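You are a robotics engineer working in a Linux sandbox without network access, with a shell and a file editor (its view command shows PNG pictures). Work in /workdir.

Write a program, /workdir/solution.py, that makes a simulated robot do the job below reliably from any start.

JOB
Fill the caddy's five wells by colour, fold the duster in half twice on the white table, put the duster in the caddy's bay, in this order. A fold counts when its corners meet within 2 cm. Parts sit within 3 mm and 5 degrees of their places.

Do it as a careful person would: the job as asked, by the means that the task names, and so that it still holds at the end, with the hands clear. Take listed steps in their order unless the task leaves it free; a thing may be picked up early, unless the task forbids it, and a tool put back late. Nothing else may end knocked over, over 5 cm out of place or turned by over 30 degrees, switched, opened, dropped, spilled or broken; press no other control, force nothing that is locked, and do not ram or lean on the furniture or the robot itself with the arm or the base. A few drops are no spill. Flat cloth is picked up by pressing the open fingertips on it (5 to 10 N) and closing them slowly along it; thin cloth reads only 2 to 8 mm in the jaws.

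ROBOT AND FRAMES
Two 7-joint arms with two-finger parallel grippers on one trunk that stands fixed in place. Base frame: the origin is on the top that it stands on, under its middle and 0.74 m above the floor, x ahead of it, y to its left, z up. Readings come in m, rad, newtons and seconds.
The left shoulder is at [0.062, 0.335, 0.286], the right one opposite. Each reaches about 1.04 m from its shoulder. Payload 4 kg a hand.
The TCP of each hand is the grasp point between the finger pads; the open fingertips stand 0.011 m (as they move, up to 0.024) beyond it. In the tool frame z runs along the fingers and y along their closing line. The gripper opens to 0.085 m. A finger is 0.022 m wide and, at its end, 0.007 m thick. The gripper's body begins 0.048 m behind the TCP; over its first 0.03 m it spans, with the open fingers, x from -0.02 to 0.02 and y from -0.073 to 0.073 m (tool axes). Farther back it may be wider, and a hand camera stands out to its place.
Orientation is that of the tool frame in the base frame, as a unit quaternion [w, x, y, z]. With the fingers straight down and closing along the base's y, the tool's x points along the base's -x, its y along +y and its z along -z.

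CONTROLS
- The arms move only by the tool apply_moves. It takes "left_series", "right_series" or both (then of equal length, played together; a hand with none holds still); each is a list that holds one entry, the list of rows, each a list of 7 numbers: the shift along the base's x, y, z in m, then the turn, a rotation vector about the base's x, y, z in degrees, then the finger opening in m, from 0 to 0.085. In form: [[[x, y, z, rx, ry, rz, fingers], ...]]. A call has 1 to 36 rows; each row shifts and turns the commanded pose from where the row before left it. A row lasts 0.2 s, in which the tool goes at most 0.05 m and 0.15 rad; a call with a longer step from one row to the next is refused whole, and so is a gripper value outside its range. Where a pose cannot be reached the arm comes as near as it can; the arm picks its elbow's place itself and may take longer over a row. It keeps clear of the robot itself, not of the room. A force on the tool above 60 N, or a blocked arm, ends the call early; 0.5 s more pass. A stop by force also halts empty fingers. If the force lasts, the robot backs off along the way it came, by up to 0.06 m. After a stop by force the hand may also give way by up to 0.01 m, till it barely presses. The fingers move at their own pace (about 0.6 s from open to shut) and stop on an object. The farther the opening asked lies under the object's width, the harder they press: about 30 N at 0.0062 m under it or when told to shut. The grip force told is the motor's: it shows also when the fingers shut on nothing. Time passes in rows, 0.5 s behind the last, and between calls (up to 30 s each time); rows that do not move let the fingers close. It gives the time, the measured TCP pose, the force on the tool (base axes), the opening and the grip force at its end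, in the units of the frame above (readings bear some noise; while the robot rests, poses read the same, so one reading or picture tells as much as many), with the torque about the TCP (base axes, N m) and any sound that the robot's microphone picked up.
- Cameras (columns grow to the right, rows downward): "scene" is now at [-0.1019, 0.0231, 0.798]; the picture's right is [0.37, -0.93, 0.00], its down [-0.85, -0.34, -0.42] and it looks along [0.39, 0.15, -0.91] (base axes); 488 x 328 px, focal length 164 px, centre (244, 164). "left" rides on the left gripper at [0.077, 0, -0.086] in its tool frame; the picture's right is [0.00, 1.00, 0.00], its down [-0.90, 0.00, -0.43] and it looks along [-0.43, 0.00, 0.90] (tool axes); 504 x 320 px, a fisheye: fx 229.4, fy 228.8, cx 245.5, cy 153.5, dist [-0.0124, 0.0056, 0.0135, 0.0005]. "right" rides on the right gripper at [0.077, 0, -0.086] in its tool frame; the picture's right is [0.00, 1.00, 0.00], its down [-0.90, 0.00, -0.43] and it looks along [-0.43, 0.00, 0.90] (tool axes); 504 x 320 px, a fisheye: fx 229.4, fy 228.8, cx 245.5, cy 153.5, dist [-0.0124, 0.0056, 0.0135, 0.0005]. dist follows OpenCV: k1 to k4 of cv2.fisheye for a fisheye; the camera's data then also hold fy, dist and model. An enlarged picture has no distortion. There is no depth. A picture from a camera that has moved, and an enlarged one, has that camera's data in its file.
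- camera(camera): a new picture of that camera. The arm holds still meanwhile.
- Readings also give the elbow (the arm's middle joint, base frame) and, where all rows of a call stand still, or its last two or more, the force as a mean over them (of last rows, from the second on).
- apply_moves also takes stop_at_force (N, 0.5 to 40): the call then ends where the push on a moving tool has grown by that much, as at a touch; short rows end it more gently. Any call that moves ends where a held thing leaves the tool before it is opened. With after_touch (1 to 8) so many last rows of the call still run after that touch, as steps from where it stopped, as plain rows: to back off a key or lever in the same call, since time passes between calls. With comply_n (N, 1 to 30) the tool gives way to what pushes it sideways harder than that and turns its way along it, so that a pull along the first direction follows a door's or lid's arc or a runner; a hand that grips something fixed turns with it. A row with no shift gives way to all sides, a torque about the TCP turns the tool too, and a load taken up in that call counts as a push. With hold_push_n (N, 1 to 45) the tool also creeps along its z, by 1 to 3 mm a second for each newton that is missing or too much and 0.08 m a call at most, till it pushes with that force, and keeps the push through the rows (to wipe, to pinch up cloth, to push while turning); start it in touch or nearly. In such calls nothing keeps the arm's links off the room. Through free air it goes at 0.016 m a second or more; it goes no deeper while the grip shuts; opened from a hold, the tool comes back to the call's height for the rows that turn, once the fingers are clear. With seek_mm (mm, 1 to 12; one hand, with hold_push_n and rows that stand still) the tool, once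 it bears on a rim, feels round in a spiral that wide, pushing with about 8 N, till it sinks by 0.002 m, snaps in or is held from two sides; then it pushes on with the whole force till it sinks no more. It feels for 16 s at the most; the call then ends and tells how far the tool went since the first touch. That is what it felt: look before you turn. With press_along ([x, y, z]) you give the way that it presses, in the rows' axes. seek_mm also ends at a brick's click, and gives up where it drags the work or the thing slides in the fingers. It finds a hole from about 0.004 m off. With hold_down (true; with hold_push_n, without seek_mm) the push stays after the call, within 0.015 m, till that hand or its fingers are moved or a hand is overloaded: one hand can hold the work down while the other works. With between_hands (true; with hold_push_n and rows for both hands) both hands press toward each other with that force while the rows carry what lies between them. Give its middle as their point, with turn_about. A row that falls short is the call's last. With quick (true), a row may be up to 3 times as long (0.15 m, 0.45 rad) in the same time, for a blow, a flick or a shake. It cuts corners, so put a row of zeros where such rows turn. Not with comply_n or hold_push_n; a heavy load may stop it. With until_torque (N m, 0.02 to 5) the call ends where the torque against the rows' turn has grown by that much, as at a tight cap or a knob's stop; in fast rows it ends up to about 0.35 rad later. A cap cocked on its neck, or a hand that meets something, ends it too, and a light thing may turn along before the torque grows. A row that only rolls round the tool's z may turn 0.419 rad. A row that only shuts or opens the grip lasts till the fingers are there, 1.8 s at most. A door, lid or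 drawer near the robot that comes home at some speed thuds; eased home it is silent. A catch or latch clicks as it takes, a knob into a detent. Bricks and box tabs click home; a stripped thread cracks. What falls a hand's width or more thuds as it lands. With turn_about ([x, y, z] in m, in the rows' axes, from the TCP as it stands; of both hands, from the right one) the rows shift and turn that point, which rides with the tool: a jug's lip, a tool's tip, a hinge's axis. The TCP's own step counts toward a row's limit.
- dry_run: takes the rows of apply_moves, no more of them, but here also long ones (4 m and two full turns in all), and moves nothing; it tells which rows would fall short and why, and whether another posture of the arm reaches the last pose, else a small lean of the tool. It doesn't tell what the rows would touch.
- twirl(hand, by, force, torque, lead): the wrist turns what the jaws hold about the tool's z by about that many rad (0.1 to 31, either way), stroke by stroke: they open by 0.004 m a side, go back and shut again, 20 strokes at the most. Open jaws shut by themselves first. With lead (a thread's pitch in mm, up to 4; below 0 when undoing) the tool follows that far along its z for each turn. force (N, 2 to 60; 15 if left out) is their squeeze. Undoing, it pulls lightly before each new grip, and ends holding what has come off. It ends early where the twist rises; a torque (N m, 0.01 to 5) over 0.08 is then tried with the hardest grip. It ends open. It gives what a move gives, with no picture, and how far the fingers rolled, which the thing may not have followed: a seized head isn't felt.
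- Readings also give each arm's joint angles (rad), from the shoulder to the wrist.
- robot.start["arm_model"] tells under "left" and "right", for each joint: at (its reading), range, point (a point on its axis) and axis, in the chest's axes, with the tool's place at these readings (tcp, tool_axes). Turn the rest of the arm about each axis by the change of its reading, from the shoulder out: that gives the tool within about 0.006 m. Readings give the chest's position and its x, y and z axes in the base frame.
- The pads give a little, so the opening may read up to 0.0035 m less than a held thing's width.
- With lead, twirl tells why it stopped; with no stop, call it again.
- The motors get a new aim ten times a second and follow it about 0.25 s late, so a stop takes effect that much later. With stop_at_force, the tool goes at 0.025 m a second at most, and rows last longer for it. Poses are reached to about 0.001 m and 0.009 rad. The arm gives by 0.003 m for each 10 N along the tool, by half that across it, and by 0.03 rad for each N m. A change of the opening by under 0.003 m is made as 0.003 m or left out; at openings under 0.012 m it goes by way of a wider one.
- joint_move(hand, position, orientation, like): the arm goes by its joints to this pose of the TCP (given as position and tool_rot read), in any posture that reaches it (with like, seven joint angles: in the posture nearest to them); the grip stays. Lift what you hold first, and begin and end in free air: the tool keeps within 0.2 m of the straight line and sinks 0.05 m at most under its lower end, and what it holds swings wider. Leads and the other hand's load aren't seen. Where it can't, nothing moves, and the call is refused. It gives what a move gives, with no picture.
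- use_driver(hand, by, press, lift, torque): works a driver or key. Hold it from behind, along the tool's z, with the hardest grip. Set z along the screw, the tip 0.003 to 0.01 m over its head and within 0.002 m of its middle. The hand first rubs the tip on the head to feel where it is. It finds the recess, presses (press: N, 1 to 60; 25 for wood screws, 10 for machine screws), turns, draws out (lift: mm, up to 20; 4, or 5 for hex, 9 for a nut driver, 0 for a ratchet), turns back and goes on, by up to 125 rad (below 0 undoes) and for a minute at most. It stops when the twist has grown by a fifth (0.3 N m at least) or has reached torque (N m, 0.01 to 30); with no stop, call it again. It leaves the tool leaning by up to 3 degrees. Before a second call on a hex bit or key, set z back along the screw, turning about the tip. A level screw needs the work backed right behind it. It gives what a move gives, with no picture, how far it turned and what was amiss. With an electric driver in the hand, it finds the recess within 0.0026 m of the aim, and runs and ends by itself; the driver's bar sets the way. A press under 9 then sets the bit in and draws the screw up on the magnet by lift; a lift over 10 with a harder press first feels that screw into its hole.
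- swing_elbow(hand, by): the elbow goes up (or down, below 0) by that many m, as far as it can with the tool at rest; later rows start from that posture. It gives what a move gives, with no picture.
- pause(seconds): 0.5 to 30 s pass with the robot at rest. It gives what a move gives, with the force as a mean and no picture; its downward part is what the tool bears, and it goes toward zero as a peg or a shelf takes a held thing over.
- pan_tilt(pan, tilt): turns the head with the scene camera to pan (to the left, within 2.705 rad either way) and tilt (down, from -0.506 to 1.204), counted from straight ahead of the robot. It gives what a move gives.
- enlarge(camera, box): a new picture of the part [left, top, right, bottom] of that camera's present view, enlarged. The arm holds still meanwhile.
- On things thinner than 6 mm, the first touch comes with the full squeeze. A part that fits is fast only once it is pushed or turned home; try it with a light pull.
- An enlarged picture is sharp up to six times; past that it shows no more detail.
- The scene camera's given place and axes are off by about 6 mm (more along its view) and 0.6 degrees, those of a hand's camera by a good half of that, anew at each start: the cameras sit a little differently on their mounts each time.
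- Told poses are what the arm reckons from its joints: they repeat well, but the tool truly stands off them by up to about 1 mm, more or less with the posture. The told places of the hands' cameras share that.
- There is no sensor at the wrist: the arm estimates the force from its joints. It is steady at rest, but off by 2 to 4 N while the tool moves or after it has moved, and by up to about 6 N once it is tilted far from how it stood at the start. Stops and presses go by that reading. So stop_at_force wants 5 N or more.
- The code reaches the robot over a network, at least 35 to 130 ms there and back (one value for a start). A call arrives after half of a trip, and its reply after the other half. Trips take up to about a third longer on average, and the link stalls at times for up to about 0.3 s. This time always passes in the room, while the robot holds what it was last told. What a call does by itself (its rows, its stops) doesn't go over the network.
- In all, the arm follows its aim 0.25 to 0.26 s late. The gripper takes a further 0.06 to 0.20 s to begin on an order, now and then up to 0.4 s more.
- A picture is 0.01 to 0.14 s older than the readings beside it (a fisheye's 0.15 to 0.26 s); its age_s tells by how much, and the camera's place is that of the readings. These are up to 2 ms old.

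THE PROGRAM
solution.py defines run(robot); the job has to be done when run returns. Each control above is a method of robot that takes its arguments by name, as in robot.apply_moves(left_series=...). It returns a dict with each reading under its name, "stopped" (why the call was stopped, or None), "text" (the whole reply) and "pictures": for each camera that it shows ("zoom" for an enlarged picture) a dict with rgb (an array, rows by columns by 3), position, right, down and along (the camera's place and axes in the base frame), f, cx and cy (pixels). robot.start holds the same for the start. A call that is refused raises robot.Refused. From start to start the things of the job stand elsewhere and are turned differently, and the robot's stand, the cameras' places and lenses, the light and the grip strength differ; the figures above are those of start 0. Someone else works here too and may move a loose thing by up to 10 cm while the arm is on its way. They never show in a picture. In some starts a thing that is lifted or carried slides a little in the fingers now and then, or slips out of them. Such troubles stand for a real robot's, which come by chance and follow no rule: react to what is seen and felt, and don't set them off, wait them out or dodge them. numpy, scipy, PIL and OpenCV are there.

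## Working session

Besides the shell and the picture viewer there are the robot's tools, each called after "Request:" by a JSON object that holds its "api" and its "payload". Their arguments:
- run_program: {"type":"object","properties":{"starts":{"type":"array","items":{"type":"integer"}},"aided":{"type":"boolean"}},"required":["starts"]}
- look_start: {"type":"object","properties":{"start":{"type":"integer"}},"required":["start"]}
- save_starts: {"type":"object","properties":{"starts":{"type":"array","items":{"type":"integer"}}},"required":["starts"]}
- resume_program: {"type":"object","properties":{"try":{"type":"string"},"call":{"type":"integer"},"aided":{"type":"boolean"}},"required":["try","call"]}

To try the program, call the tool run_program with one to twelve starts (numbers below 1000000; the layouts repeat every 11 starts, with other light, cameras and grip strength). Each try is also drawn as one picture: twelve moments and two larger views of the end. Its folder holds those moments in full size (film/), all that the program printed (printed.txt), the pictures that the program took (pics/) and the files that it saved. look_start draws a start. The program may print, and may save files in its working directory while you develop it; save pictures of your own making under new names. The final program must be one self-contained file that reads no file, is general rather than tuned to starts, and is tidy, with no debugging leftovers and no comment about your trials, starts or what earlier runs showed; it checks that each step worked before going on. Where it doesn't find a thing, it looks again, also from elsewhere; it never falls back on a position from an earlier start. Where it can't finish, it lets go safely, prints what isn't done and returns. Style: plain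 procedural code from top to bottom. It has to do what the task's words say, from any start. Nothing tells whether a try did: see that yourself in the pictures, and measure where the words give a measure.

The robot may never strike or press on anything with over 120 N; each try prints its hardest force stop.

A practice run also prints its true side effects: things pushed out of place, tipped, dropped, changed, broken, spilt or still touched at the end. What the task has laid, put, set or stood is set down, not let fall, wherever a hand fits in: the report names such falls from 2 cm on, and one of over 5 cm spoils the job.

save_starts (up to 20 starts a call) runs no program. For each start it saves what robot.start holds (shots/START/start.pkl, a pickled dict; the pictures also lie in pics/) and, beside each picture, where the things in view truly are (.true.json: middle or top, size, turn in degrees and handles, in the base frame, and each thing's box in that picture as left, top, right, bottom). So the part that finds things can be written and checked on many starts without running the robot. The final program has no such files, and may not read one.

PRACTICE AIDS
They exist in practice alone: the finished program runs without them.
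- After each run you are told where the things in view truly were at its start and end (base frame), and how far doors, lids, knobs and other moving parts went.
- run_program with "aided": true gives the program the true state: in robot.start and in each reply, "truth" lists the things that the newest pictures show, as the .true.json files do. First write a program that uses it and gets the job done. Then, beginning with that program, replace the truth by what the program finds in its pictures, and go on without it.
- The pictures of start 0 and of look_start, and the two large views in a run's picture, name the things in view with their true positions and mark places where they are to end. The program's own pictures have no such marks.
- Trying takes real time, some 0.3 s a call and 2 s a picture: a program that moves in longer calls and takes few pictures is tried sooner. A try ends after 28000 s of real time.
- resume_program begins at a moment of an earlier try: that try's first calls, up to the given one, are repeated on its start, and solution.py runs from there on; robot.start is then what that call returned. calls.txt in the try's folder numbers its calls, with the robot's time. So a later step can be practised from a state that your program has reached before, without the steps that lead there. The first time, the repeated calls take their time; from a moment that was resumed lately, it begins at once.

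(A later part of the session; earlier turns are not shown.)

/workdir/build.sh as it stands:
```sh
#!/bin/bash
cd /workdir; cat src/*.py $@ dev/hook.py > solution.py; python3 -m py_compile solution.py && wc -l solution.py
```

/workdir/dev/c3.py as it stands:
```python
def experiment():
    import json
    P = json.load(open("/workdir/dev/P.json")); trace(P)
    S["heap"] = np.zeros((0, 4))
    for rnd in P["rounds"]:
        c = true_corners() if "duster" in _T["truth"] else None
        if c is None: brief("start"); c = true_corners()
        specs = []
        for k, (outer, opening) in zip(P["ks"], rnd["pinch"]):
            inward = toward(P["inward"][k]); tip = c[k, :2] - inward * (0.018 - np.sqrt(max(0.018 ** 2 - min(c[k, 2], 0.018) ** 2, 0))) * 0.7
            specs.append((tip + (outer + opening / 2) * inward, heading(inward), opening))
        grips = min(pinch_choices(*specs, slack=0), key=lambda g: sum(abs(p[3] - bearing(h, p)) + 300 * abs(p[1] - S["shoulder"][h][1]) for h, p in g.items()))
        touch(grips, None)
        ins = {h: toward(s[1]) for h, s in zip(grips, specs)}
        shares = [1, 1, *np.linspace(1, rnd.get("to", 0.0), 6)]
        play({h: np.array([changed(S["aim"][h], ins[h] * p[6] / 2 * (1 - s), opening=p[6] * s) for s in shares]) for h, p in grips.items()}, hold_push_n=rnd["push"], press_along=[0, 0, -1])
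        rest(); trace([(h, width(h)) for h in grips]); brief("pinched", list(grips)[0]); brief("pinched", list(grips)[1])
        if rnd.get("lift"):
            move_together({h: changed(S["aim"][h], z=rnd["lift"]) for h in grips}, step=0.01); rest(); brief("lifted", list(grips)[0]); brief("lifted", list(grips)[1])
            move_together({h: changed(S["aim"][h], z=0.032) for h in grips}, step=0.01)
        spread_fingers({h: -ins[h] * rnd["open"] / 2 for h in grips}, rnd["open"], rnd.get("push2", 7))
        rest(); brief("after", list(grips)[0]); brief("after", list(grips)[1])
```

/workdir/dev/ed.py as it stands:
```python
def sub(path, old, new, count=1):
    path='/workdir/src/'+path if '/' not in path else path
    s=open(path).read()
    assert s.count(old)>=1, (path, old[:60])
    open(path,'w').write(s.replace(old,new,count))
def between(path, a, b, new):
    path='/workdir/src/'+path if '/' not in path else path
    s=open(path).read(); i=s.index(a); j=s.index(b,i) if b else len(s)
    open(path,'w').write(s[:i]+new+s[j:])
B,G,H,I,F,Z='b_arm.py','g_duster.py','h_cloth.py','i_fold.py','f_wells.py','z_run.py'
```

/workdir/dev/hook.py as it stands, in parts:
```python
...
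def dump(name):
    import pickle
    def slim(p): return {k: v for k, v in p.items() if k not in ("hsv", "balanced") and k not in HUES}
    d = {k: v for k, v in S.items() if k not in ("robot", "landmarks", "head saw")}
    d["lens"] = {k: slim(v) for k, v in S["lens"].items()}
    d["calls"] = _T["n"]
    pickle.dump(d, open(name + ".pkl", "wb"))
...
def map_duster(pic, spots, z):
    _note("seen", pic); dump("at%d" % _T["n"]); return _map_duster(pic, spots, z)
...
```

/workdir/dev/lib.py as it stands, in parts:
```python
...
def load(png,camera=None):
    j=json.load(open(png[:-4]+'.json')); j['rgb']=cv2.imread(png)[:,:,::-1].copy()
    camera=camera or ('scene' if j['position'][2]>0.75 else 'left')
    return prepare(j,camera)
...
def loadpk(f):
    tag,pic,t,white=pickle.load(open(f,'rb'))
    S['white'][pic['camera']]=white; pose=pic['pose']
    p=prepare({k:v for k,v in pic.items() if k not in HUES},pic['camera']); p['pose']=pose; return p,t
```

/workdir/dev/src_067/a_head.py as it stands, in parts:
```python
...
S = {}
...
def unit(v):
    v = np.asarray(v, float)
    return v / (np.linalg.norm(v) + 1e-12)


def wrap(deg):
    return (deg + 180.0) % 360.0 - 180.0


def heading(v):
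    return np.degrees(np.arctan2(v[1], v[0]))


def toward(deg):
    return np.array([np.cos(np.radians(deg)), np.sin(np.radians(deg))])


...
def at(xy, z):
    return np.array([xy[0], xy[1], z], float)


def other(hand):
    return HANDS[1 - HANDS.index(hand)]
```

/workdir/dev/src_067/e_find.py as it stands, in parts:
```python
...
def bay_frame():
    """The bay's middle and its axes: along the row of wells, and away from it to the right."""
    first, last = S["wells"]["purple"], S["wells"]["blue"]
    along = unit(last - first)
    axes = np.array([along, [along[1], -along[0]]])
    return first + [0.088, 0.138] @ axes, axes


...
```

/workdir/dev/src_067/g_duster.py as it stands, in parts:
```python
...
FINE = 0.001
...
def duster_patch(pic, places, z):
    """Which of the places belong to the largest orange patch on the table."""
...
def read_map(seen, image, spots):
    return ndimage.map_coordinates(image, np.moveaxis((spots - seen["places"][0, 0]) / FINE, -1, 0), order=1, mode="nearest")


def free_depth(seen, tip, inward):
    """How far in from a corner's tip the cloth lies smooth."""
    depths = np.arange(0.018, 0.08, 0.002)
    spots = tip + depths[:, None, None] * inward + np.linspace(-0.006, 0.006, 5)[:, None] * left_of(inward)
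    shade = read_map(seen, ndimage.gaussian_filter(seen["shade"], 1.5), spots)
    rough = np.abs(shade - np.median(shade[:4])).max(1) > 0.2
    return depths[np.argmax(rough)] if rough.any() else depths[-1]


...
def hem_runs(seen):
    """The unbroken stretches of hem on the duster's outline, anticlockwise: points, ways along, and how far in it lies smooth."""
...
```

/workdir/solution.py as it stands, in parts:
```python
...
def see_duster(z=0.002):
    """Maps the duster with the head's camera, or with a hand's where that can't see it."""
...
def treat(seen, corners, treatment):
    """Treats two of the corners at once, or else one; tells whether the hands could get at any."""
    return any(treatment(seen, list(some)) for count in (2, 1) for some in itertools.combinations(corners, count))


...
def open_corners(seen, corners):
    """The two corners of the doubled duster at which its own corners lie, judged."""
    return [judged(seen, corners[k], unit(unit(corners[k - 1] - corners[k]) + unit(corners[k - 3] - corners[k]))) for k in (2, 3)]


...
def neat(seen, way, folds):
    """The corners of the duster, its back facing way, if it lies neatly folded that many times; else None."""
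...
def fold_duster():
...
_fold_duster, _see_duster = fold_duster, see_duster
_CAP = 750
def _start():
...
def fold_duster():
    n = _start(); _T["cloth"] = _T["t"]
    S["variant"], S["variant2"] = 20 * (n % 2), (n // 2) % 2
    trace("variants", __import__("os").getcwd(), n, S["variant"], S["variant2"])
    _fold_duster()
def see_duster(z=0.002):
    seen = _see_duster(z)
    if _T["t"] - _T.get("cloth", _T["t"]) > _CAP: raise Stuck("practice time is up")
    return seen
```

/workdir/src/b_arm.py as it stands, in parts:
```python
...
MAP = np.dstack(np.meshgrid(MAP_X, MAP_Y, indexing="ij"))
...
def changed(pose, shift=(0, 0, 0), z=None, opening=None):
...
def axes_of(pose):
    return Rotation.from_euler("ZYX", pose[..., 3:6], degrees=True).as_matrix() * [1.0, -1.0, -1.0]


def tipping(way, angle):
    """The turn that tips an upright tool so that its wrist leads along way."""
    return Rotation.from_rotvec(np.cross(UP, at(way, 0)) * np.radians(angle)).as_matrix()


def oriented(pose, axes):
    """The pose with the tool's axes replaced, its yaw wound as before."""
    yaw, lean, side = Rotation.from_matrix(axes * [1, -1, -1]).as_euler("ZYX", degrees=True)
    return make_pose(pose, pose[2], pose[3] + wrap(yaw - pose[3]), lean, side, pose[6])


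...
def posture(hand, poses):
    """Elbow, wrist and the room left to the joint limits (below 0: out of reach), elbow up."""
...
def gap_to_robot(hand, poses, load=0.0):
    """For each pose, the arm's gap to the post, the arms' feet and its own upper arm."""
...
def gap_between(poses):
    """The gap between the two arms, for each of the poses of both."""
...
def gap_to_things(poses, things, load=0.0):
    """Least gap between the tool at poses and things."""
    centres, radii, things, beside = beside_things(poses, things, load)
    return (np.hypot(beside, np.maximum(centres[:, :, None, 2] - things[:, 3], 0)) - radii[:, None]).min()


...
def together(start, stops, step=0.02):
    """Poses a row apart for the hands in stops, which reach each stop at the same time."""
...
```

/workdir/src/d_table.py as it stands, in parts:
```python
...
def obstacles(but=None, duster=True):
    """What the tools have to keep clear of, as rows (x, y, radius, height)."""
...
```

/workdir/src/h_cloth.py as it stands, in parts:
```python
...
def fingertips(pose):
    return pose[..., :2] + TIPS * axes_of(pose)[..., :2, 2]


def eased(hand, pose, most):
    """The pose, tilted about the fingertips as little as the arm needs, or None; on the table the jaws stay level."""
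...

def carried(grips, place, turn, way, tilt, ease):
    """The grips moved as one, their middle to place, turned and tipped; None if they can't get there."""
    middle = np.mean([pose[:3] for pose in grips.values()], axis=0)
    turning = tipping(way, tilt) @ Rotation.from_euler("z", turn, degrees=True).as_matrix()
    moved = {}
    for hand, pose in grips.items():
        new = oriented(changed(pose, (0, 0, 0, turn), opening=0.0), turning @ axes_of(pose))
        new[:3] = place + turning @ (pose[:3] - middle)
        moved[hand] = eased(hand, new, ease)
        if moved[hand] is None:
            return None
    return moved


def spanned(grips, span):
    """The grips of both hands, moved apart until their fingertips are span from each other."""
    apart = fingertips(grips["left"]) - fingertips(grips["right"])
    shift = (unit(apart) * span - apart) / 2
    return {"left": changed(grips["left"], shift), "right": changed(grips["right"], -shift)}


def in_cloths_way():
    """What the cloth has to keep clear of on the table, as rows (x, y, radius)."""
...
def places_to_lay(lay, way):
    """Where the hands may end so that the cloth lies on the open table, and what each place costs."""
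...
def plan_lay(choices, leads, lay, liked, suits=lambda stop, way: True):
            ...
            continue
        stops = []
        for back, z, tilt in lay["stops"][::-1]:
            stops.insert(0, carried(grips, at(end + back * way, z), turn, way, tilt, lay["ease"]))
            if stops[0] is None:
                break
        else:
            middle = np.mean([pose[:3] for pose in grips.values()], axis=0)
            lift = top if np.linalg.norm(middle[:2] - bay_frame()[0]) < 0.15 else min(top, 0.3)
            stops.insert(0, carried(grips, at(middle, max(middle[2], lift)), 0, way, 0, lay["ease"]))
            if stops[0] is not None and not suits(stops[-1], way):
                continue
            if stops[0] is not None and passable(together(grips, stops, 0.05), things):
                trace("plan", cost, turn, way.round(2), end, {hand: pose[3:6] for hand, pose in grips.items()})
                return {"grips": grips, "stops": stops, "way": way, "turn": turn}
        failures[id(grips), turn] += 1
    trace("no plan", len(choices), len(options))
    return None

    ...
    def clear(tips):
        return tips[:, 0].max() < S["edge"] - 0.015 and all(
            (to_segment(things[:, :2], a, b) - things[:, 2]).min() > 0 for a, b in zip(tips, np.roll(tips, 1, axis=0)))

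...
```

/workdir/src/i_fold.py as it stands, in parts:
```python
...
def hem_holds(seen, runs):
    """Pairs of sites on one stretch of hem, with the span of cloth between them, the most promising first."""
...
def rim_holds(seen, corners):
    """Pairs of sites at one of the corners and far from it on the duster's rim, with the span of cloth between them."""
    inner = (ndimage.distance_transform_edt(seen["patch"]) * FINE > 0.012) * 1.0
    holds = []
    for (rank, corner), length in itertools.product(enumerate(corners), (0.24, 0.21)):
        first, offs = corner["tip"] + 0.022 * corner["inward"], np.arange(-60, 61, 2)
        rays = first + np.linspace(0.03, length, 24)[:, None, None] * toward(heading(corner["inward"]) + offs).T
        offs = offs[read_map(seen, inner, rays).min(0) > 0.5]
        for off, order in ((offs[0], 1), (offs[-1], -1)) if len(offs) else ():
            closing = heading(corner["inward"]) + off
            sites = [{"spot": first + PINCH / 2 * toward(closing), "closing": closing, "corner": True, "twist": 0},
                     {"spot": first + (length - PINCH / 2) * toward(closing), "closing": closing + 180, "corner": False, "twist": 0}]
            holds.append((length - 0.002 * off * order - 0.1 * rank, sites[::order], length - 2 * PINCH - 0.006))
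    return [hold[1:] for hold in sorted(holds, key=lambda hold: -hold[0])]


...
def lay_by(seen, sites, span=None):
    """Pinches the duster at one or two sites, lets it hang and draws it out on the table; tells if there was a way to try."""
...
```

View /workdir/pics/m.png

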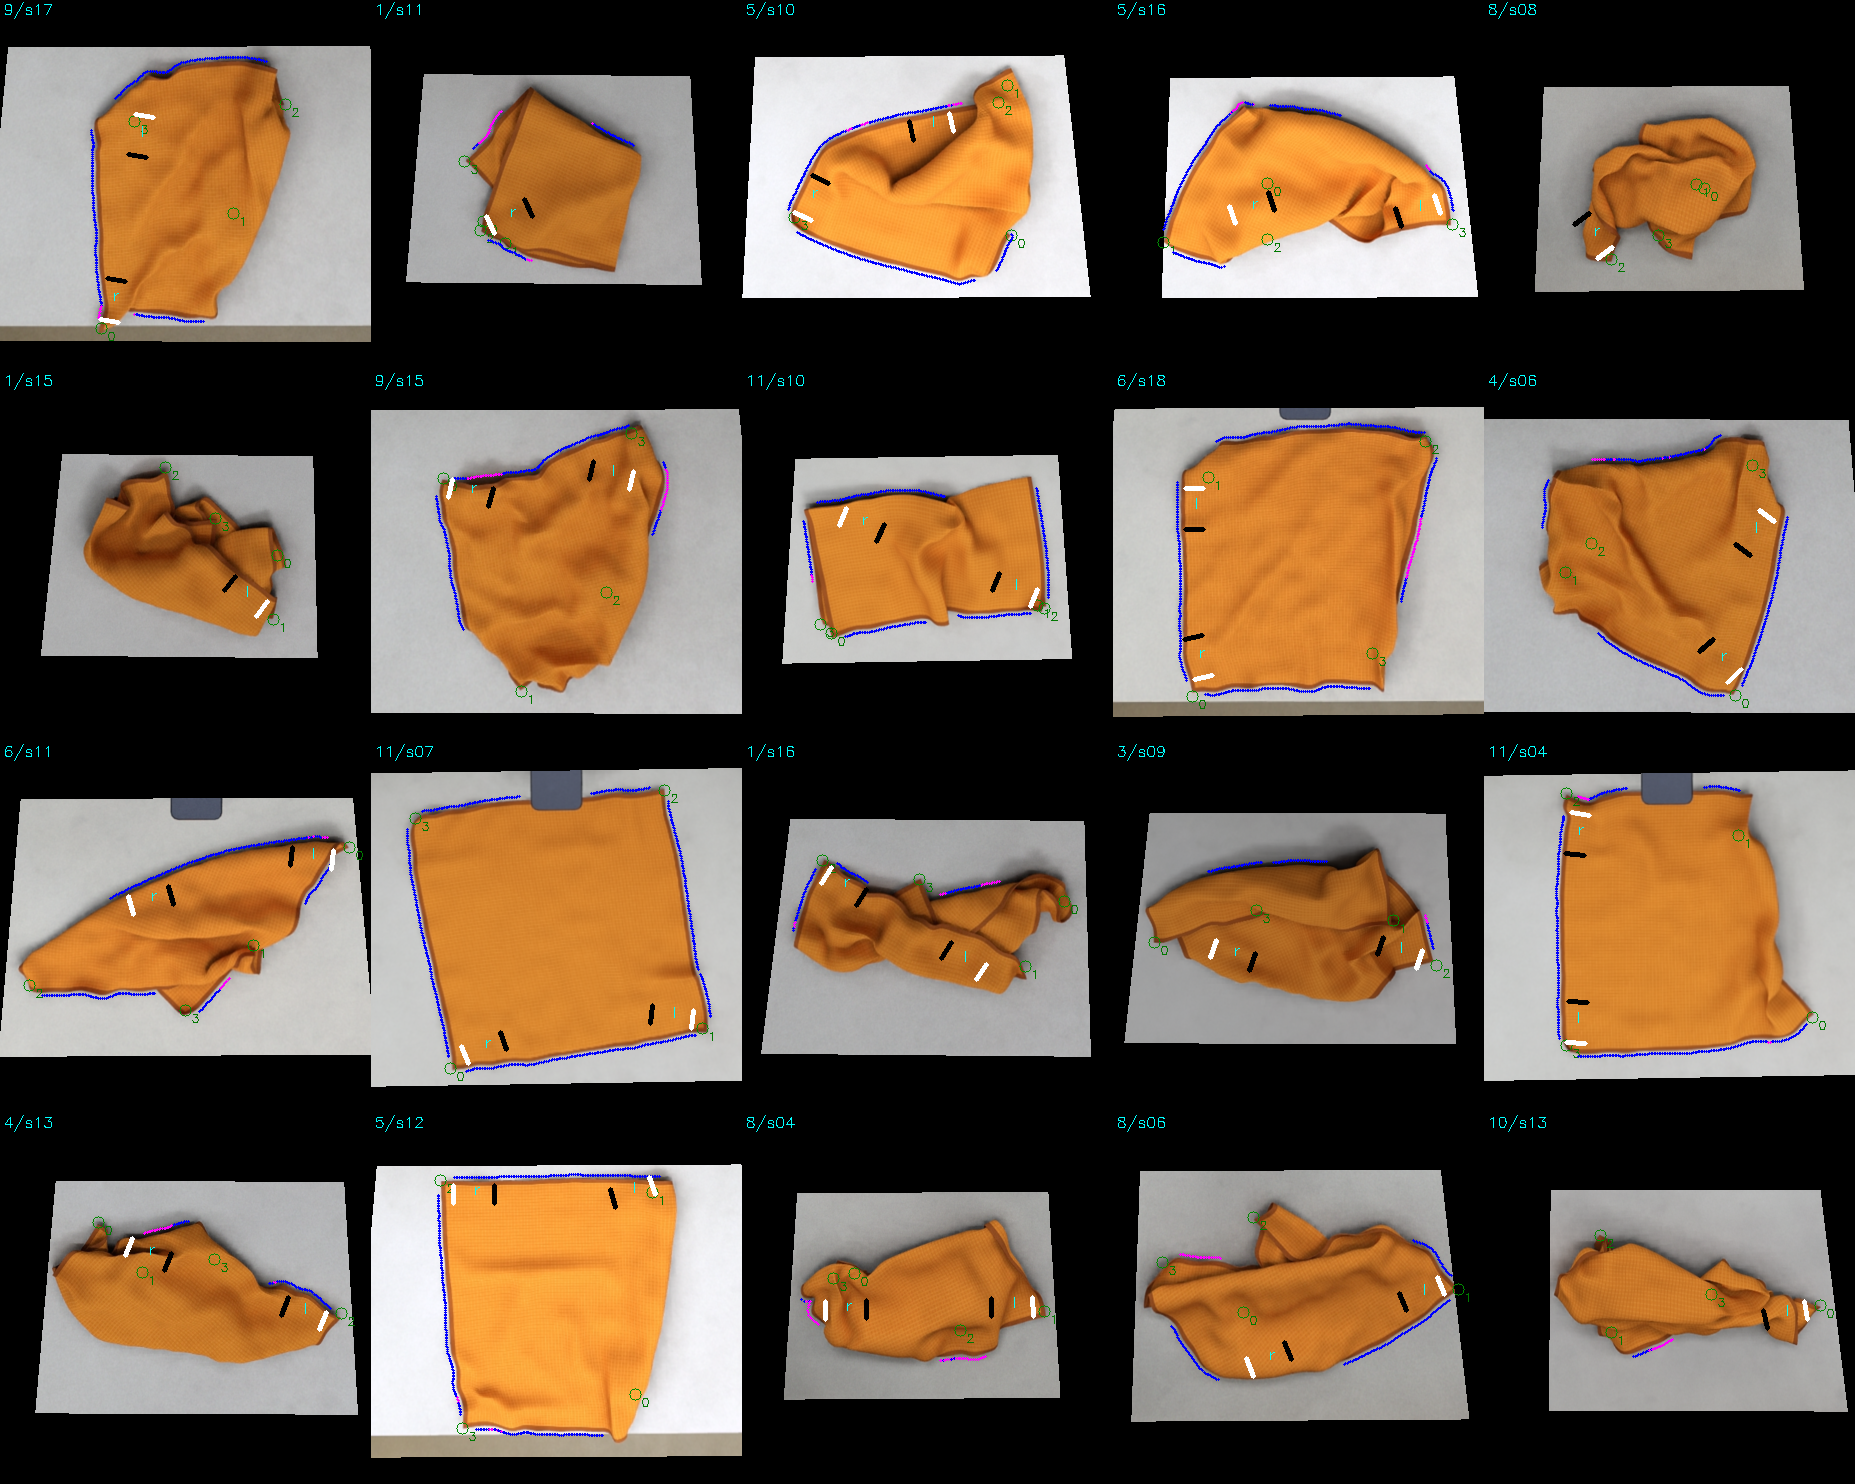

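```bash
cd /workdir; cat > dev/q2.py <<'E'
__name__='x'
exec(open('/workdir/dev/tv.py').read())
import random,time
files=sorted(glob.glob('/workdir/runs/06[57]_*/s*.pk'))
rec={}
def pinch(grips,seen,push=7,drifts=None): return False
def trace(*a):
    if a[0] in('sites','plan'): rec[a[0]]=a[1:]
    if a[0]=='no plan': rec.setdefault('no',[]).append(a[1:])
def let_go(*a,**k): pass
def move_together(*a,**k): pass
cases=[]
for f in files:
    p,t=loadpk(f)
    if t.get('lies_open',0)<0.55: continue
    d=pickle.load(open(os.path.dirname(f)+'/wells.pkl','rb')); S.clear(); S.update(d); S['heap']=np.zeros((0,4)); S['tried']=[]; S['variant']=0; S.update({'shares':[],'laid by':[],'uncurled':[]})
    p,t=loadpk(f)
    spots=MAP[duster_patch(p,MAP,0.002)]
    if len(spots)<50: continue
    seen=map_duster(p,spots,0.002)
    holds=hem_holds(seen,hem_runs(seen))
    if not holds: continue
    cases.append((f,{k:seen[k] for k in ('places','patch')},holds[:9]))
pickle.dump(cases,open('/tmp/cases.pkl','wb')); print(len(cases))
E
time python3 dev/q2.py
cat > dev/q3.py <<'E'
__name__='x'
exec(open('/workdir/dev/tv.py').read())
import time
rec={}
def pinch(grips,seen,push=7,drifts=None): return False
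def trace(*a):
    if a[0] in('sites','plan'): rec[a[0]]=a[1:]
    if a[0]=='no plan': rec.setdefault('no',[]).append(a[1:])
def let_go(*a,**k): pass
def move_together(*a,**k): pass
n=ok=0; T=time.time()
for f,seen,holds in pickle.load(open('/tmp/cases.pkl','rb'))[int(sys.argv[1])::2]:
    d=pickle.load(open(os.path.dirname(f)+'/wells.pkl','rb')); S.clear(); S.update(d); S['heap']=np.zeros((0,4)); S['tried']=[]; S['variant']=0; S.update({'shares':[],'laid by':[],'uncurled':[]})
    rec.clear(); t0=time.time(); r=lay_by(seen,*holds[0]); n+=1; ok+=r
    if not r or 'no' in rec: print(f[14:-3],r,round(time.time()-t0,1),rec.get('no'),[(s['spot'].round(2).tolist(),round(s['closing']),s['corner']) for s in holds[0][0]],round(holds[0][1],3), S['near'], round(S['edge'],2))
print(ok,n,time.time()-T)
E
python3 dev/q3.py 0 > /tmp/a0 & python3 dev/q3.py 1 > /tmp/a1; wait; cat /tmp/a0 /tmp/a1
```

```text
71
065_start0/s06 False 15.9 [(6, 120), (40, 800)] [([0.16, -0.16], -20, True), ([0.37, -0.14], -180, False)] 0.176 left 0.44
065_start3/s07 False 19.4 [(6, 120), (50, 1000)] [([0.39, 0.06], 155, True), ([0.21, 0.11], -4, False)] 0.156 left 0.43
065_start3/s26 True 2.1 [(4, 80)] [([0.3, 0.07], 179, False), ([0.13, 0.06], 12, True)] 0.126 left 0.43
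065_start4/s23 False 39.2 [(4, 1212), (36, 10908)] [([0.38, 0.15], -176, False), ([0.2, 0.13], 10, True)] 0.142 left 0.49
065_start4/s54 False 7.5 [(2, 1072)] [([0.26, -0.18], 8, True), ([0.42, -0.15], -171, True)] 0.116 left 0.49
065_start8/s08 False 45.1 [(4, 4608), (34, 39168)] [([0.44, 0.13], -169, False), ([0.27, 0.1], 11, True)] 0.128 right 0.61
067_start4/s06 True 4.5 [(1, 296)] [([0.4, 0.03], 202, True), ([0.25, 0.07], -55, False)] 0.115 left 0.49
067_start5/s13 False 2.2 [(4, 80)] [([0.15, 0.09], -87, False), ([0.18, -0.08], 19, True)] 0.119 left 0.44
067_start6/s17 True 4.3 [(4, 80)] [([0.35, -0.12], 97, True), ([0.35, 0.09], -90, False)] 0.166 left 0.44
30 36 161.12350034713745
065_start0/s05 True 1.5 [(2, 40)] [([0.22, -0.01], -87, False), ([0.28, -0.18], 120, True)] 0.146 left 0.44
065_start3/s08 False 20.9 [(6, 120), (49, 980)] [([0.4, 0.06], 165, True), ([0.21, 0.11], -10, False)] 0.152 left 0.43
065_start3/s13 False 12.3 [(2, 40), (22, 440)] [([0.36, -0.04], 115, False), ([0.31, 0.13], -69, True)] 0.136 left 0.43
065_start4/s24 False 35.1 [(4, 1212), (41, 12423)] [([0.38, 0.15], -175, False), ([0.2, 0.13], 17, True)] 0.142 left 0.49
065_start7/s28 False 20.1 [(6, 120), (49, 980)] [([0.37, 0.16], 180, True), ([0.17, 0.15], 20, False)] 0.16 left 0.44
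065_start7/s64 True 1.5 [(2, 40)] [([0.22, 0.04], -67, True), ([0.29, -0.11], 116, False)] 0.122 left 0.44
067_start3/s16 True 2.1 [(4, 80)] [([0.11, -0.1], -4, True), ([0.28, -0.09], -173, False)] 0.128 left 0.43
067_start5/s12 False 16.0 [(4, 80), (39, 780)] [([0.17, -0.11], 4, True), ([0.36, -0.1], -174, False)] 0.144 left 0.44
067_start6/s16 False 22.6 [(4, 188), (39, 1833)] [([0.21, -0.11], -4, True), ([0.37, -0.09], -180, True)] 0.122 left 0.44
29 35 148.35809063911438
real	1m55.490s
user	1m22.832s
sys	0m27.331s
```

```bash
cd /workdir; cat > dev/q4.py <<'E'
__name__='x'
exec(open('/workdir/dev/tv.py').read())
import time
def trace(*a): pass
def plan_lay(choices, leads, lay, liked, suits=None):
    things=obstacles(duster=False)
    for grips in choices:
      print('  grips',{h:p[[0,1,3,4]].round(2).tolist() for h,p in grips.items()})
      for direction in range(-180,180,15):
        ends,costs=places_to_lay(lay,toward(direction)); way=toward(direction); turn=wrap(direction-leads[0])
        why=collections.Counter()
        for end in ends[np.argsort(costs)][:12]:
            stops=[carried(grips,at(end+b*way,z),turn,way,t,lay['ease']) for b,z,t in lay['stops']]
            middle=np.mean([p[:3] for p in grips.values()],axis=0)
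            stops.insert(0,carried(grips,at(middle,0.3),0,way,0,lay['ease']))
            if None in stops: why['none'+''.join(str(k) for k,s in enumerate(stops) if s is None)]+=1; continue
            paths=together(grips,stops,0.05)
            r=[h[0]+n for h,P in paths.items() for n,v in (('reach',posture(h,P)[2].min()),('robot',gap_to_robot(h,P).min()-0.005),('things',gap_to_things(P,things)-0.005)) if v<0]
            if gap_between(paths).min()<0.005: r.append('between%d/%d'%(gap_between(paths).argmin(),len(paths['left'])))
            why[' '.join(r)]+=1
        if len(ends): print('    ',direction,round(turn),dict(why))
    raise StopIteration
for f,seen,holds in pickle.load(open('/tmp/cases.pkl','rb')):
    if f[14:-3] not in sys.argv[1:]: continue
    d=pickle.load(open(os.path.dirname(f)+'/wells.pkl','rb')); S.clear(); S.update(d); S['heap']=np.zeros((0,4)); S['tried']=[]; S['variant']=0; S.update({'shares':[],'laid by':[],'uncurled':[]})
    print(f)
    try: lay_by(seen,*holds[0])
    except StopIteration: pass
E
python3 dev/q4.py 067_start5/s12 065_start3/s07 065_start3/s13 065_start4/s23 065_start8/s08 | cut -c1-220 | head -150
```

```text
/workdir/runs/065_start3/s07.pk
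  grips {'left': [0.38, 0.07, -105.2, 0.0], 'right': [0.23, 0.11, 74.8, 0.0]}
     -90 -165 {'none1': 3, 'between17/41': 1, 'none12': 3, 'between15/41': 1, 'between14/40': 1, 'between14/42': 1}
     90 15 {'between5/25': 3, 'between5/24': 4, 'between5/26': 3}
  grips {'left': [0.38, 0.07, -105.2, 0.0], 'right': [0.23, 0.1, -105.2, 10.0]}
     -90 -165 {'none123456': 10}
     90 15 {'rreach between5/25': 4, 'rreach between5/24': 4, 'rreach between5/26': 2}
  grips {'left': [0.38, 0.07, 74.8, 0.0], 'right': [0.23, 0.11, 74.8, 0.0]}
     -90 -165 {'between16/40': 5, 'between12/40': 1, 'between11/40': 2, 'between15/41': 2}
     90 15 {'between5/25': 3, 'between5/24': 4, 'between5/26': 3}
  grips {'left': [0.38, 0.07, 74.8, 0.0], 'right': [0.23, 0.1, -105.2, 10.0]}
     -90 -165 {'none123456': 10}
     90 15 {'rreach between5/25': 4, 'rreach between5/24': 4, 'rreach between5/26': 2}
  grips {'left': [0.23, 0.1, -105.2, 10.0], 'right': [0.38, 0.06, -105.2, 10.0]}
     -90 -165 {'none123456': 10}
     90 15 {'between14/25': 2, 'between16/25': 2, 'between13/24': 2, 'between11/24': 2, 'between16/26': 2}
  grips {'left': [0.23, 0.1, -105.2, 10.0], 'right': [0.38, 0.07, 74.8, 0.0]}
     -90 -165 {'none123': 10}
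     90 15 {'between14/25': 2, 'between12/25': 2, 'between13/24': 2, 'between11/24': 2, 'between15/26': 2}
/workdir/runs/065_start3/s13.pk
  grips {'left': [0.32, 0.11, 18.15, 0.0], 'right': [0.35, -0.02, 18.15, 0.0]}
     -90 -108 {'between24/33': 4, 'between22/33': 2, 'between15/33': 2, 'between19/33': 2}
     90 72 {'between17/28': 2, 'between19/28': 5, 'between15/28': 3}
  grips {'left': [0.32, 0.11, -161.85, 0.0], 'right': [0.35, -0.02, 18.15, 0.0]}
     -90 -108 {'none123': 10}
     90 72 {'between15/28': 6, 'between27/28': 2, 'between17/28': 2}
/workdir/runs/065_start4/s23.pk
  grips {'left': [0.36, 0.14, -85.86, 0.0], 'right': [0.22, 0.14, 94.14, 0.0]}
     -180 86 {'between5/30': 10, 'between29/30': 2}
     -165 101 {'between12/32': 9, 'between30/32': 2, 'between29/32': 1}
     -150 116 {'between14/34': 1, 'between10/34': 2, 'between31/34': 1}
     -135 131 {'between13/37': 2, 'between13/36': 1, 'lreach between13/36': 1}
     -120 146 {'between12/38': 4, 'between12/39': 2, 'rreach between12/38': 1}
     -105 161 {'none12': 8, 'none1': 4}
     -90 176 {'none123': 12}
     -75 -169 {'between18/41': 5, 'between14/41': 3, 'between13/41': 1, 'between17/41': 3}
     -60 -154 {'between16/39': 3, 'between12/39': 2}
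     -45 -139 {'between15/37': 1, 'between21/38': 1}
     -30 -124 {'between23/36': 2, 'between20/35': 1}
     -15 -109 {'between21/34': 1, 'between18/33': 6, 'between19/33': 1}
     0 -94 {'between28/31': 6, 'between16/31': 2, 'between17/31': 4}
     15 -79 {'between15/29': 4, 'between20/29': 3, 'between21/30': 1}
     30 -64 {'between13/27': 3}
     45 -49 {'between26/29': 1, 'between16/25': 1}
     60 -34 {'between5/27': 1, 'between5/28': 2, 'between17/28': 2}
     75 -19 {'between5/26': 4, 'between5/25': 3, 'between5/27': 2, 'between14/27': 3}
     90 -4 {'between5/26': 6, 'between5/25': 6}
     105 11 {'between5/26': 4, 'between5/25': 3, 'between5/27': 1, 'between5/24': 4}
     120 26 {'between5/25': 1, 'between5/24': 2, 'between5/23': 2, 'between27/29': 1}
     135 41 {'between5/24': 2, 'between25/28': 1, 'between26/28': 1}
     150 56 {'between24/27': 1, 'between25/28': 4}
     165 71 {'between5/28': 7, 'between27/28': 3, 'between25/28': 2}
  grips {'left': [0.36, 0.14, -85.86, 0.0], 'right': [0.22, 0.14, -85.86, 0.0]}
     -180 86 {'between5/30': 4, 'between29/30': 8}
     -165 101 {'between12/32': 9, 'between9/32': 2, 'between31/32': 1}
     -150 116 {'between14/34': 1, 'between10/34': 2, 'between31/34': 1}
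     -135 131 {'between14/36': 2, 'between11/36': 1, 'lreach between12/36': 1}
     -120 146 {'between15/38': 5, 'between15/39': 1, 'between12/38': 1}
     -105 161 {'between17/40': 4, 'between16/40': 7, 'between19/40': 1}
     -90 176 {'between19/42': 9, 'between22/42': 2, 'between17/42': 1}
     -75 -169 {'none1234': 4, 'none123456': 4, 'none12346': 4}
     -60 -154 {'none1234': 5}
     -45 -139 {'none1234': 1, 'none12345': 1}
     -30 -124 {'none1234': 3}
     -15 -109 {'none1234': 8}
     0 -94 {'none1234': 12}
     15 -79 {'none123': 1, 'none1234': 7}
     30 -64 {'none1234': 3}
     45 -49 {'none12': 1, 'none123': 1}
     60 -34 {'rreach between18/27': 1, 'between16/28': 1, 'rreach between13/28': 1, 'none2': 2}
     75 -19 {'between17/26': 2, 'rreach between18/26': 1, 'between16/25': 3, 'between18/26': 1, 'between19/27': 2, 'between14/27': 3}
     90 -4 {'between5/26': 4, 'between5/25': 2, 'between24/25': 3, 'between25/26': 2, 'between22/25': 1}
     105 11 {'between5/26': 4, 'between5/25': 3, 'between5/27': 1, 'between5/24': 4}
     120 26 {'between5/25': 1, 'between5/24': 2, 'between5/23': 2, 'between5/29': 1}
     135 41 {'between5/24': 2, 'between27/28': 1, 'between25/28': 1}
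     150 56 {'between24/27': 2, 'between25/28': 3}
     165 71 {'between27/28': 6, 'between5/28': 2, 'between25/28': 4}
  grips {'left': [0.36, 0.14, 94.14, 0.0], 'right': [0.22, 0.14, 94.14, 0.0]}
     -180 86 {'none123': 7, 'none12': 3, 'none1235': 1, 'none126': 1}
     -165 101 {'none123456': 5, 'none12346': 2, 'none12356': 3, 'none156': 2}
     -150 116 {'none123456': 4}
     -135 131 {'none1234': 2, 'none123456': 2}
     -120 146 {'none12345': 3, 'none1234': 3, 'none123456': 1}
     -105 161 {'none123456': 11, 'none12345': 1}
     -90 176 {'none123456': 12}
     -75 -169 {'between16/41': 7, 'between17/41': 1, 'between14/41': 1, 'between13/41': 3}
     -60 -154 {'between16/39': 3, 'between12/39': 2}
     -45 -139 {'between15/37': 1, 'between17/37': 1}
     -30 -124 {'between14/35': 3}
     -15 -109 {'between18/33': 8}
     0 -94 {'between28/31': 3, 'between16/31': 2, 'between17/31': 7}
     15 -79 {'between15/29': 8}
     30 -64 {'between13/27': 3}
     45 -49 {'between18/29': 1, 'between16/25': 1}
     60 -34 {'between16/27': 1, 'between5/28': 2, 'between15/28': 1, 'between16/29': 1}
     75 -19 {'between13/26': 2, 'between15/26': 1, 'between5/25': 3, 'between14/27': 3, 'between16/27': 3}
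     90 -4 {'between15/26': 4, 'between5/25': 2, 'between13/26': 2, 'between5/26': 1, 'between12/25': 3}
     105 11 {'between5/26': 4, 'between5/25': 3, 'between5/28': 1, 'between5/24': 4}
     120 26 {'between5/25': 1, 'between5/24': 2, 'between5/23': 2, 'between5/29': 1}
     135 41 {'between5/24': 2, 'none1': 1, 'none12': 1}
     150 56 {'none12': 4, 'none123': 1}
     165 71 {'none1': 2, 'none12': 4, 'none123': 6}
  grips {'left': [0.36, 0.14, 94.14, 0.0], 'right': [0.22, 0.14, -85.86, 0.0]}
     -180 86 {'none123': 7, 'none12': 3, 'none1235': 1, 'none126': 1}
     -165 101 {'none123456': 5, 'none12346': 2, 'none12356': 3, 'none156': 2}
     -150 116 {'none123456': 4}
     -135 131 {'none1234': 2, 'none123456': 2}
     -120 146 {'none12345': 3, 'none1234': 3, 'none123456': 1}
     -105 161 {'none123456': 11, 'none12345': 1}
     -90 176 {'none123456': 12}
     -75 -169 {'none1234': 4, 'none123456': 4, 'none12346': 4}
     -60 -154 {'none1234': 5}
     -45 -139 {'none1234': 1, 'none12345': 1}
     -30 -124 {'none1234': 3}
     -15 -109 {'none1234': 8}
     0 -94 {'none1234': 12}
     15 -79 {'none123': 1, 'none1234': 7}
     30 -64 {'none1234': 3}
     45 -49 {'none12': 1, 'none123': 1}
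     60 -34 {'rreach between12/27': 1, 'between17/28': 1, 'rreach between17/28': 1, 'none2': 2}
     75 -19 {'between13/26': 2, 'rreach between18/26': 1, 'between16/25': 3, 'between14/27': 3, 'between19/27': 1, 'between16/27': 2}
     90 -4 {'between15/26': 4, 'between5/25': 1, 'between13/26': 2, 'between5/26': 1, 'between12/25': 3, 'between22/25': 1}
     105 11 {'between5/26': 4, 'between5/25': 3, 'between5/28': 1, 'between5/24': 4}
     120 26 {'between5/25': 1, 'between5/24': 2, 'between5/23': 2, 'between5/29': 1}
     135 41 {'between5/24': 2, 'none1': 1, 'none12': 1}
     150 56 {'none12': 4, 'none123': 1}
     165 71 {'none1': 2, 'none12': 4, 'none123': 6}
/workdir/runs/065_start8/s08.pk
  grips {'left': [0.42, 0.12, -79.97, 0.0], 'right': [0.29, 0.1, 100.03, 0.0]}
     -180 80 {'lthings rthings between5/29': 4, 'lthings rthings between7/29': 1, 'lthings between7/29': 5, 'lthings rthings between8/29': 1, 'lthings between28/29': 1}
     -165 95 {'lthings between20/31': 2, 'lthings between9/31': 3, 'lthings between8/31': 1, 'between12/31': 3, 'between13/31': 2, 'between8/31': 1}
     -150 110 {'between15/33': 5, 'between11/33': 3, 'between11/34': 1, 'between14/33': 2, 'between10/33': 1}
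     -135 125 {'rreach between11/35': 2, 'between13/35': 3, 'between11/35': 5, 'rreach between13/35': 2}
     -120 140 {'none1': 8, 'none12': 3, 'between11/37': 1}
     -105 155 {'none123': 5, 'none12': 7}
     -90 170 {'none1234': 2, 'none123': 10}
     -75 -175 {'none1': 3, 'none12': 4, 'between13/42': 2, 'between13/44': 1, 'between14/44': 1, 'between15/42': 1}
     -60 -160 {'between19/40': 4, 'between17/40': 5, 'between12/40': 2, 'between16/40': 1}
     -45 -145 {'between16/38': 11, 'between19/38': 1}
     -30 -130 {'between13/36': 2, 'between21/36': 2, 'between20/36': 3, 'between15/36': 3, 'between10/36': 2}
     -15 -115 {'between22/34': 3, 'between23/34': 5, 'between20/34': 3, 'between13/34': 1}
     0 -100 {'rthings between18/32': 6, 'between19/32': 4, 'between18/32': 2}
     15 -85 {'between18/30': 3, 'between17/30': 9}
     30 -70 {'between18/28': 3, 'between16/28': 4, 'between15/28': 5}
     45 -55 {'between17/26': 3, 'between16/26': 6, 'between13/26': 3}
     60 -40 {'between16/25': 3, 'between15/24': 9}
     75 -25 {'between16/24': 4, 'between15/24': 4, 'between5/25': 3, 'between14/23': 1}
     90 -10 {'between6/25': 2, 'between12/25': 1, 'between5/24': 7, 'between5/25': 2}
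     105 5 {'between5/24': 8, 'between12/25': 2, 'between5/25': 2}
     120 20 {'between5/24': 8, 'between5/25': 2, 'between5/23': 2}
```

```bash
cd /workdir; cat > /tmp/e3.py <<'E'
exec(open('/workdir/dev/ed.py').read())
between(H,'def carried(','def spanned(','''def carried(grips, place, turn, way, tilt, ease):
    """The grips moved as one, their middle to place, turned and tipped; None if they can't get there.

    In the air the wrists lean apart where they would come too close to each other.
    """
    middle = np.mean([pose[:3] for pose in grips.values()], axis=0)
    turning = tipping(way, tilt) @ Rotation.from_euler("z", turn, degrees=True).as_matrix()
    for splay in (0, 12, 24) if ease and place[2] > 0.06 else (0,):
        moved = {}
        for hand, pose in grips.items():
            new = oriented(changed(pose, (0, 0, 0, turn), opening=0.0), turning @ axes_of(pose))
            new[:3] = place + turning @ (pose[:3] - middle)
            leaning = oriented(new, tipping(unit(new[:2] - place[:2]), splay) @ axes_of(new)) if splay else new
            moved[hand] = eased(hand, changed(leaning, fingertips(new) - fingertips(leaning)), ease)
            if moved[hand] is None:
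                return None
        if len(moved) < 2 or gap_between(moved).min() > 0.012:
            return moved
    return None


''')
sub(H,'''            lift = top if np.linalg.norm(middle[:2] - bay_frame()[0]) < 0.15 else min(top, 0.3)
            stops.insert(0, carried(grips, at(middle, max(middle[2], lift)), 0, way, 0, lay["ease"]))
''','''            heights = [top] if np.linalg.norm(middle[:2] - bay_frame()[0]) < 0.15 else [min(top, 0.3), top / 2]
            lifts = (carried(grips, at(middle, max(middle[2], z)), 0, way, 0, lay["ease"]) for z in heights)
            stops.insert(0, next((lift for lift in lifts if lift), None))
''')
sub(G,'''    rough = np.abs(shade - np.median(shade[:4])).max(1) > 0.2
''','''    rough = ((np.abs(shade - np.median(shade[:4])) > 0.2) | (read_map(seen, seen["patch"] * 1.0, spots) < 0.5)).any(1)
''')
sub(I,'''        rays = first + np.linspace(0.03, length, 24)[:, None, None] * toward(heading(corner["inward"]) + offs).T
        offs = offs[read_map(seen, inner, rays).min(0) > 0.5]
''','''        rays = first + np.arange(0.03, length, 0.002)[:, None, None] * toward(heading(corner["inward"]) + offs).T
        shades = read_map(seen, shade, rays)
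        offs = offs[(read_map(seen, inner, rays).min(0) > 0.5) & (np.abs(shades[2:] - shades[:-2]).max(0) < 0.16)]
''')
sub(I,'''    inner = (ndimage.distance_transform_edt(seen["patch"]) * FINE > 0.012) * 1.0
''','''    inner, shade = (ndimage.distance_transform_edt(seen["patch"]) * FINE > 0.012) * 1.0, ndimage.gaussian_filter(seen["shade"], 1)
''')
E
python3 /tmp/e3.py; ./build.sh; python3 dev/q3.py 0 > /tmp/a0 & python3 dev/q3.py 1 > /tmp/a1; wait; cat /tmp/a0 /tmp/a1
```

```text
2516 solution.py
067_start5/s13 False 1.3 [(4, 80)] [([0.15, 0.09], -87, False), ([0.18, -0.08], 19, True)] 0.119 left 0.44
35 36 32.71855568885803
35 35 20.73199152946472
```

```bash
cd /workdir; cat > dev/c4.py <<'E'
def experiment():
    import json
    P = json.load(open("/workdir/dev/P.json")); trace(P)
    S["heap"] = np.zeros((0, 4)); S["uncurled"] = []
    if P.get("uncurl"):
        seen = see_duster(0.005)
        treat(seen, open_corners(seen, neat(seen, toward(P["way"]), 1)), uncurl)
    S["first"] = (P["folds"], {"way": toward(P["way"]), "closed": P.get("closed", 0)} if P["folds"] else None, 15)
    fold_duster()
E
cat > dev/rb.sh <<'E'
#!/bin/bash
cd /workdir; ./build.sh dev/resume.py dev/c4.py; sed -i 's/folds, laid, push = 0, None, 15/folds, laid, push = S["first"]/' solution.py
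python3 - <<'P'
s=open('/workdir/solution.py').read()
s=s.replace('_CAP = 750','_CAP = %s'%__import__('json').load(open('/workdir/dev/P.json')).get('cap',200)); open('/workdir/solution.py','w').write(s)
P
E
chmod +x dev/rb.sh; echo '{"uncurl":1,"way":180,"folds":1,"cap":150}' > dev/P.json; dev/rb.sh
```

```text
2571 solution.py
```

Request:
{"api": "resume_program", "payload": {"try": "067_start1", "call": 410, "aided": true}}

```text
start 1: the program ran to its end; ended at 857 s after 98 calls; force stops 0; side effects: none; picture: runs/071_start1/film.png
truly, at the start (base frame, m): glue stick middle [0.164, -0.013, 0.046], turned -62.0 degrees; oil bottle middle [0.273, -0.199, 0.044], turned -73.0 degrees; nozzle tube middle [0.386, 0.027, 0.031], turned 91.0 degrees; paste bottle middle [0.239, -0.145, 0.035], turned 139.0 degrees; grease pot middle [0.345, -0.156, 0.025], turned 98.0 degrees; duster middle [0.313, 0.157, 0.023], its own corners [[0.365, 0.163, 0.001], [0.3, 0.26, 0.001], [0.365, 0.179, 0.041], [0.243, 0.056, 0.001]], 20% lying open; white table top [0.14, 0.2, 0.0], turned -90.0 degrees; caddy's bay top [0.322, 0.525, 0.004], turned -90.0 degrees; care caddy middle [0.29, 0.525, 0.011], turned 90.0 degrees
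truly, at the end (base frame, m): glue stick middle [0.188, 0.442, 0.05], turned 55.0 degrees; oil bottle middle [0.187, 0.484, 0.048], turned 100.0 degrees; nozzle tube middle [0.188, 0.527, 0.035], turned -137.0 degrees; paste bottle middle [0.188, 0.566, 0.039], turned -63.0 degrees; grease pot middle [0.189, 0.613, 0.029], turned -113.0 degrees; duster middle [0.323, 0.522, 0.011], its own corners [[0.251, 0.455, 0.02], [0.293, 0.47, 0.005], [0.255, 0.462, 0.005], [0.249, 0.461, 0.006]], 26% lying open; white table top [0.14, 0.2, 0.0], turned -90.0 degrees; caddy's bay top [0.325, 0.528, 0.004], turned -91.0 degrees; care caddy middle [0.293, 0.528, 0.011], turned 89.0 degrees
```

```bash
cd /workdir; cat runs/071*/log.txt | cut -c1-260
```

```text
[410 675s] restored /workdir/runs/067_start1/at410.pkl
[410 675s] {'uncurl': 1, 'way': 180, 'folds': 1, 'cap': 150}
[412 675s] TRUE 1 seen [[383, -148, 16], [382, 145, 24], [386, 160, 2], [382, -155, 1]] 0.51 dist [17, 27, 293, 301, 308, 315]
[412 675s] neat 1 [0.3101 0.154  0.312  0.1485] 0.502
[415 680s] unmoved 0 11663
[420 688s] pinched [('right', 0.0263, 0.0026), ('left', 0.0264, 0.0029)] 7
[422 696s] variants /workdir/runs/071_start1 1 20 0
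[427 703s] elbow left [0.1811 0.2536 0.6817] [0.1489, 0.1969, 0.675]
[432 709s] TRUE 2 seen [[390, -156, 12], [376, 138, 13], [377, 150, 1], [382, -155, 1]] 0.49 dist [14, 17, 293, 294, 305, 306]
[432 709s] neat 1 [0.312  0.1542 0.3067 0.1527] 0.5016
[432 709s] round 1 0.5016 ['flat', 'rough']
[435 715s] unmoved 0 11835
[439 721s] pinched [('right', 0.0262, 0.0038)] 7
[449 738s] TRUE 3 seen [[390, -156, 12], [377, 141, 13], [375, 149, 1], [383, -155, 1]] 0.49 dist [13, 15, 296, 297, 304, 306]
[449 738s] neat 1 [0.3128 0.1539 0.3072 0.1501] 0.4994
[449 738s] round 1 0.4994 ['flat', 'flat']
[449 738s] plan 0.0291 1.1247 [0. 1.] [0.318  0.0725] {'right': array([179.2094,   8.    ,   0.    ]), 'left': array([-0.7906,  8.    ,  0.    ])}
[449 738s] fold 2
[454 752s] unmoved 0 6989
[459 765s] pinched [('right', 0.0266, 0.0061), ('left', 0.0274, 0.007)] 15
[461 770s] laid False [0.0038, 0.0045] [array([0., 0., 0., 0., 0., 0., 0.]), array([-0.002,  0.001, -0.009, -0.175,  0.646,  0.374,  0.   ])]
[463 772s] laid True [0.0038, 0.0045] 
[465 778s] laid True [0.0038, 0.0045] 
[479 802s] TRUE 4 seen [[410, -76, 17], [399, -46, 1], [402, -81, 1], [400, -84, 1]] 0.27 dist [4, 19, 20, 35, 36, 38]
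[479 802s] neat 2 [0.1588 0.1601 0.1548 0.1619] 0.261
[479 802s] round 2 0.261 []
[479 802s] fold 3
[482 808s] unmoved 0 5678
[486 818s] pinched [('left', 0.0277, 0.0099)] 15
[488 822s] raised 0.0061
[492 832s] over the bay [-0.7083 -0.7059] 0.0058 [  0.3231   0.5262   0.04   -45.0959   0.       0.       0.    ]
[493 832s] caddy stays 0.7712
[501 848s] caddy stays 0.7432
[502 848s] TRUE 5 seen [[251, 455, 20], [293, 470, 5], [255, 462, 5], [249, 461, 6]] 0.26 dist [6, 15, 17, 39, 45, 47]
[502 848s] in bay 1.0 [-0.0028 -0.0023]
[502 848s] neat 2 [0.1507 0.1517 0.1579 0.1517] 0.2588
[508 857s] END wall 327.4324 cpu 5.1054
```

```bash
cd /workdir; sed -i 's/^_CAP = 750/_CAP = 1100/' dev/hook.py; sed -i "s/'_CAP = 750'/'_CAP = 1100'/" dev/rb.sh; ./build.sh
```

```text
2516 solution.py
```

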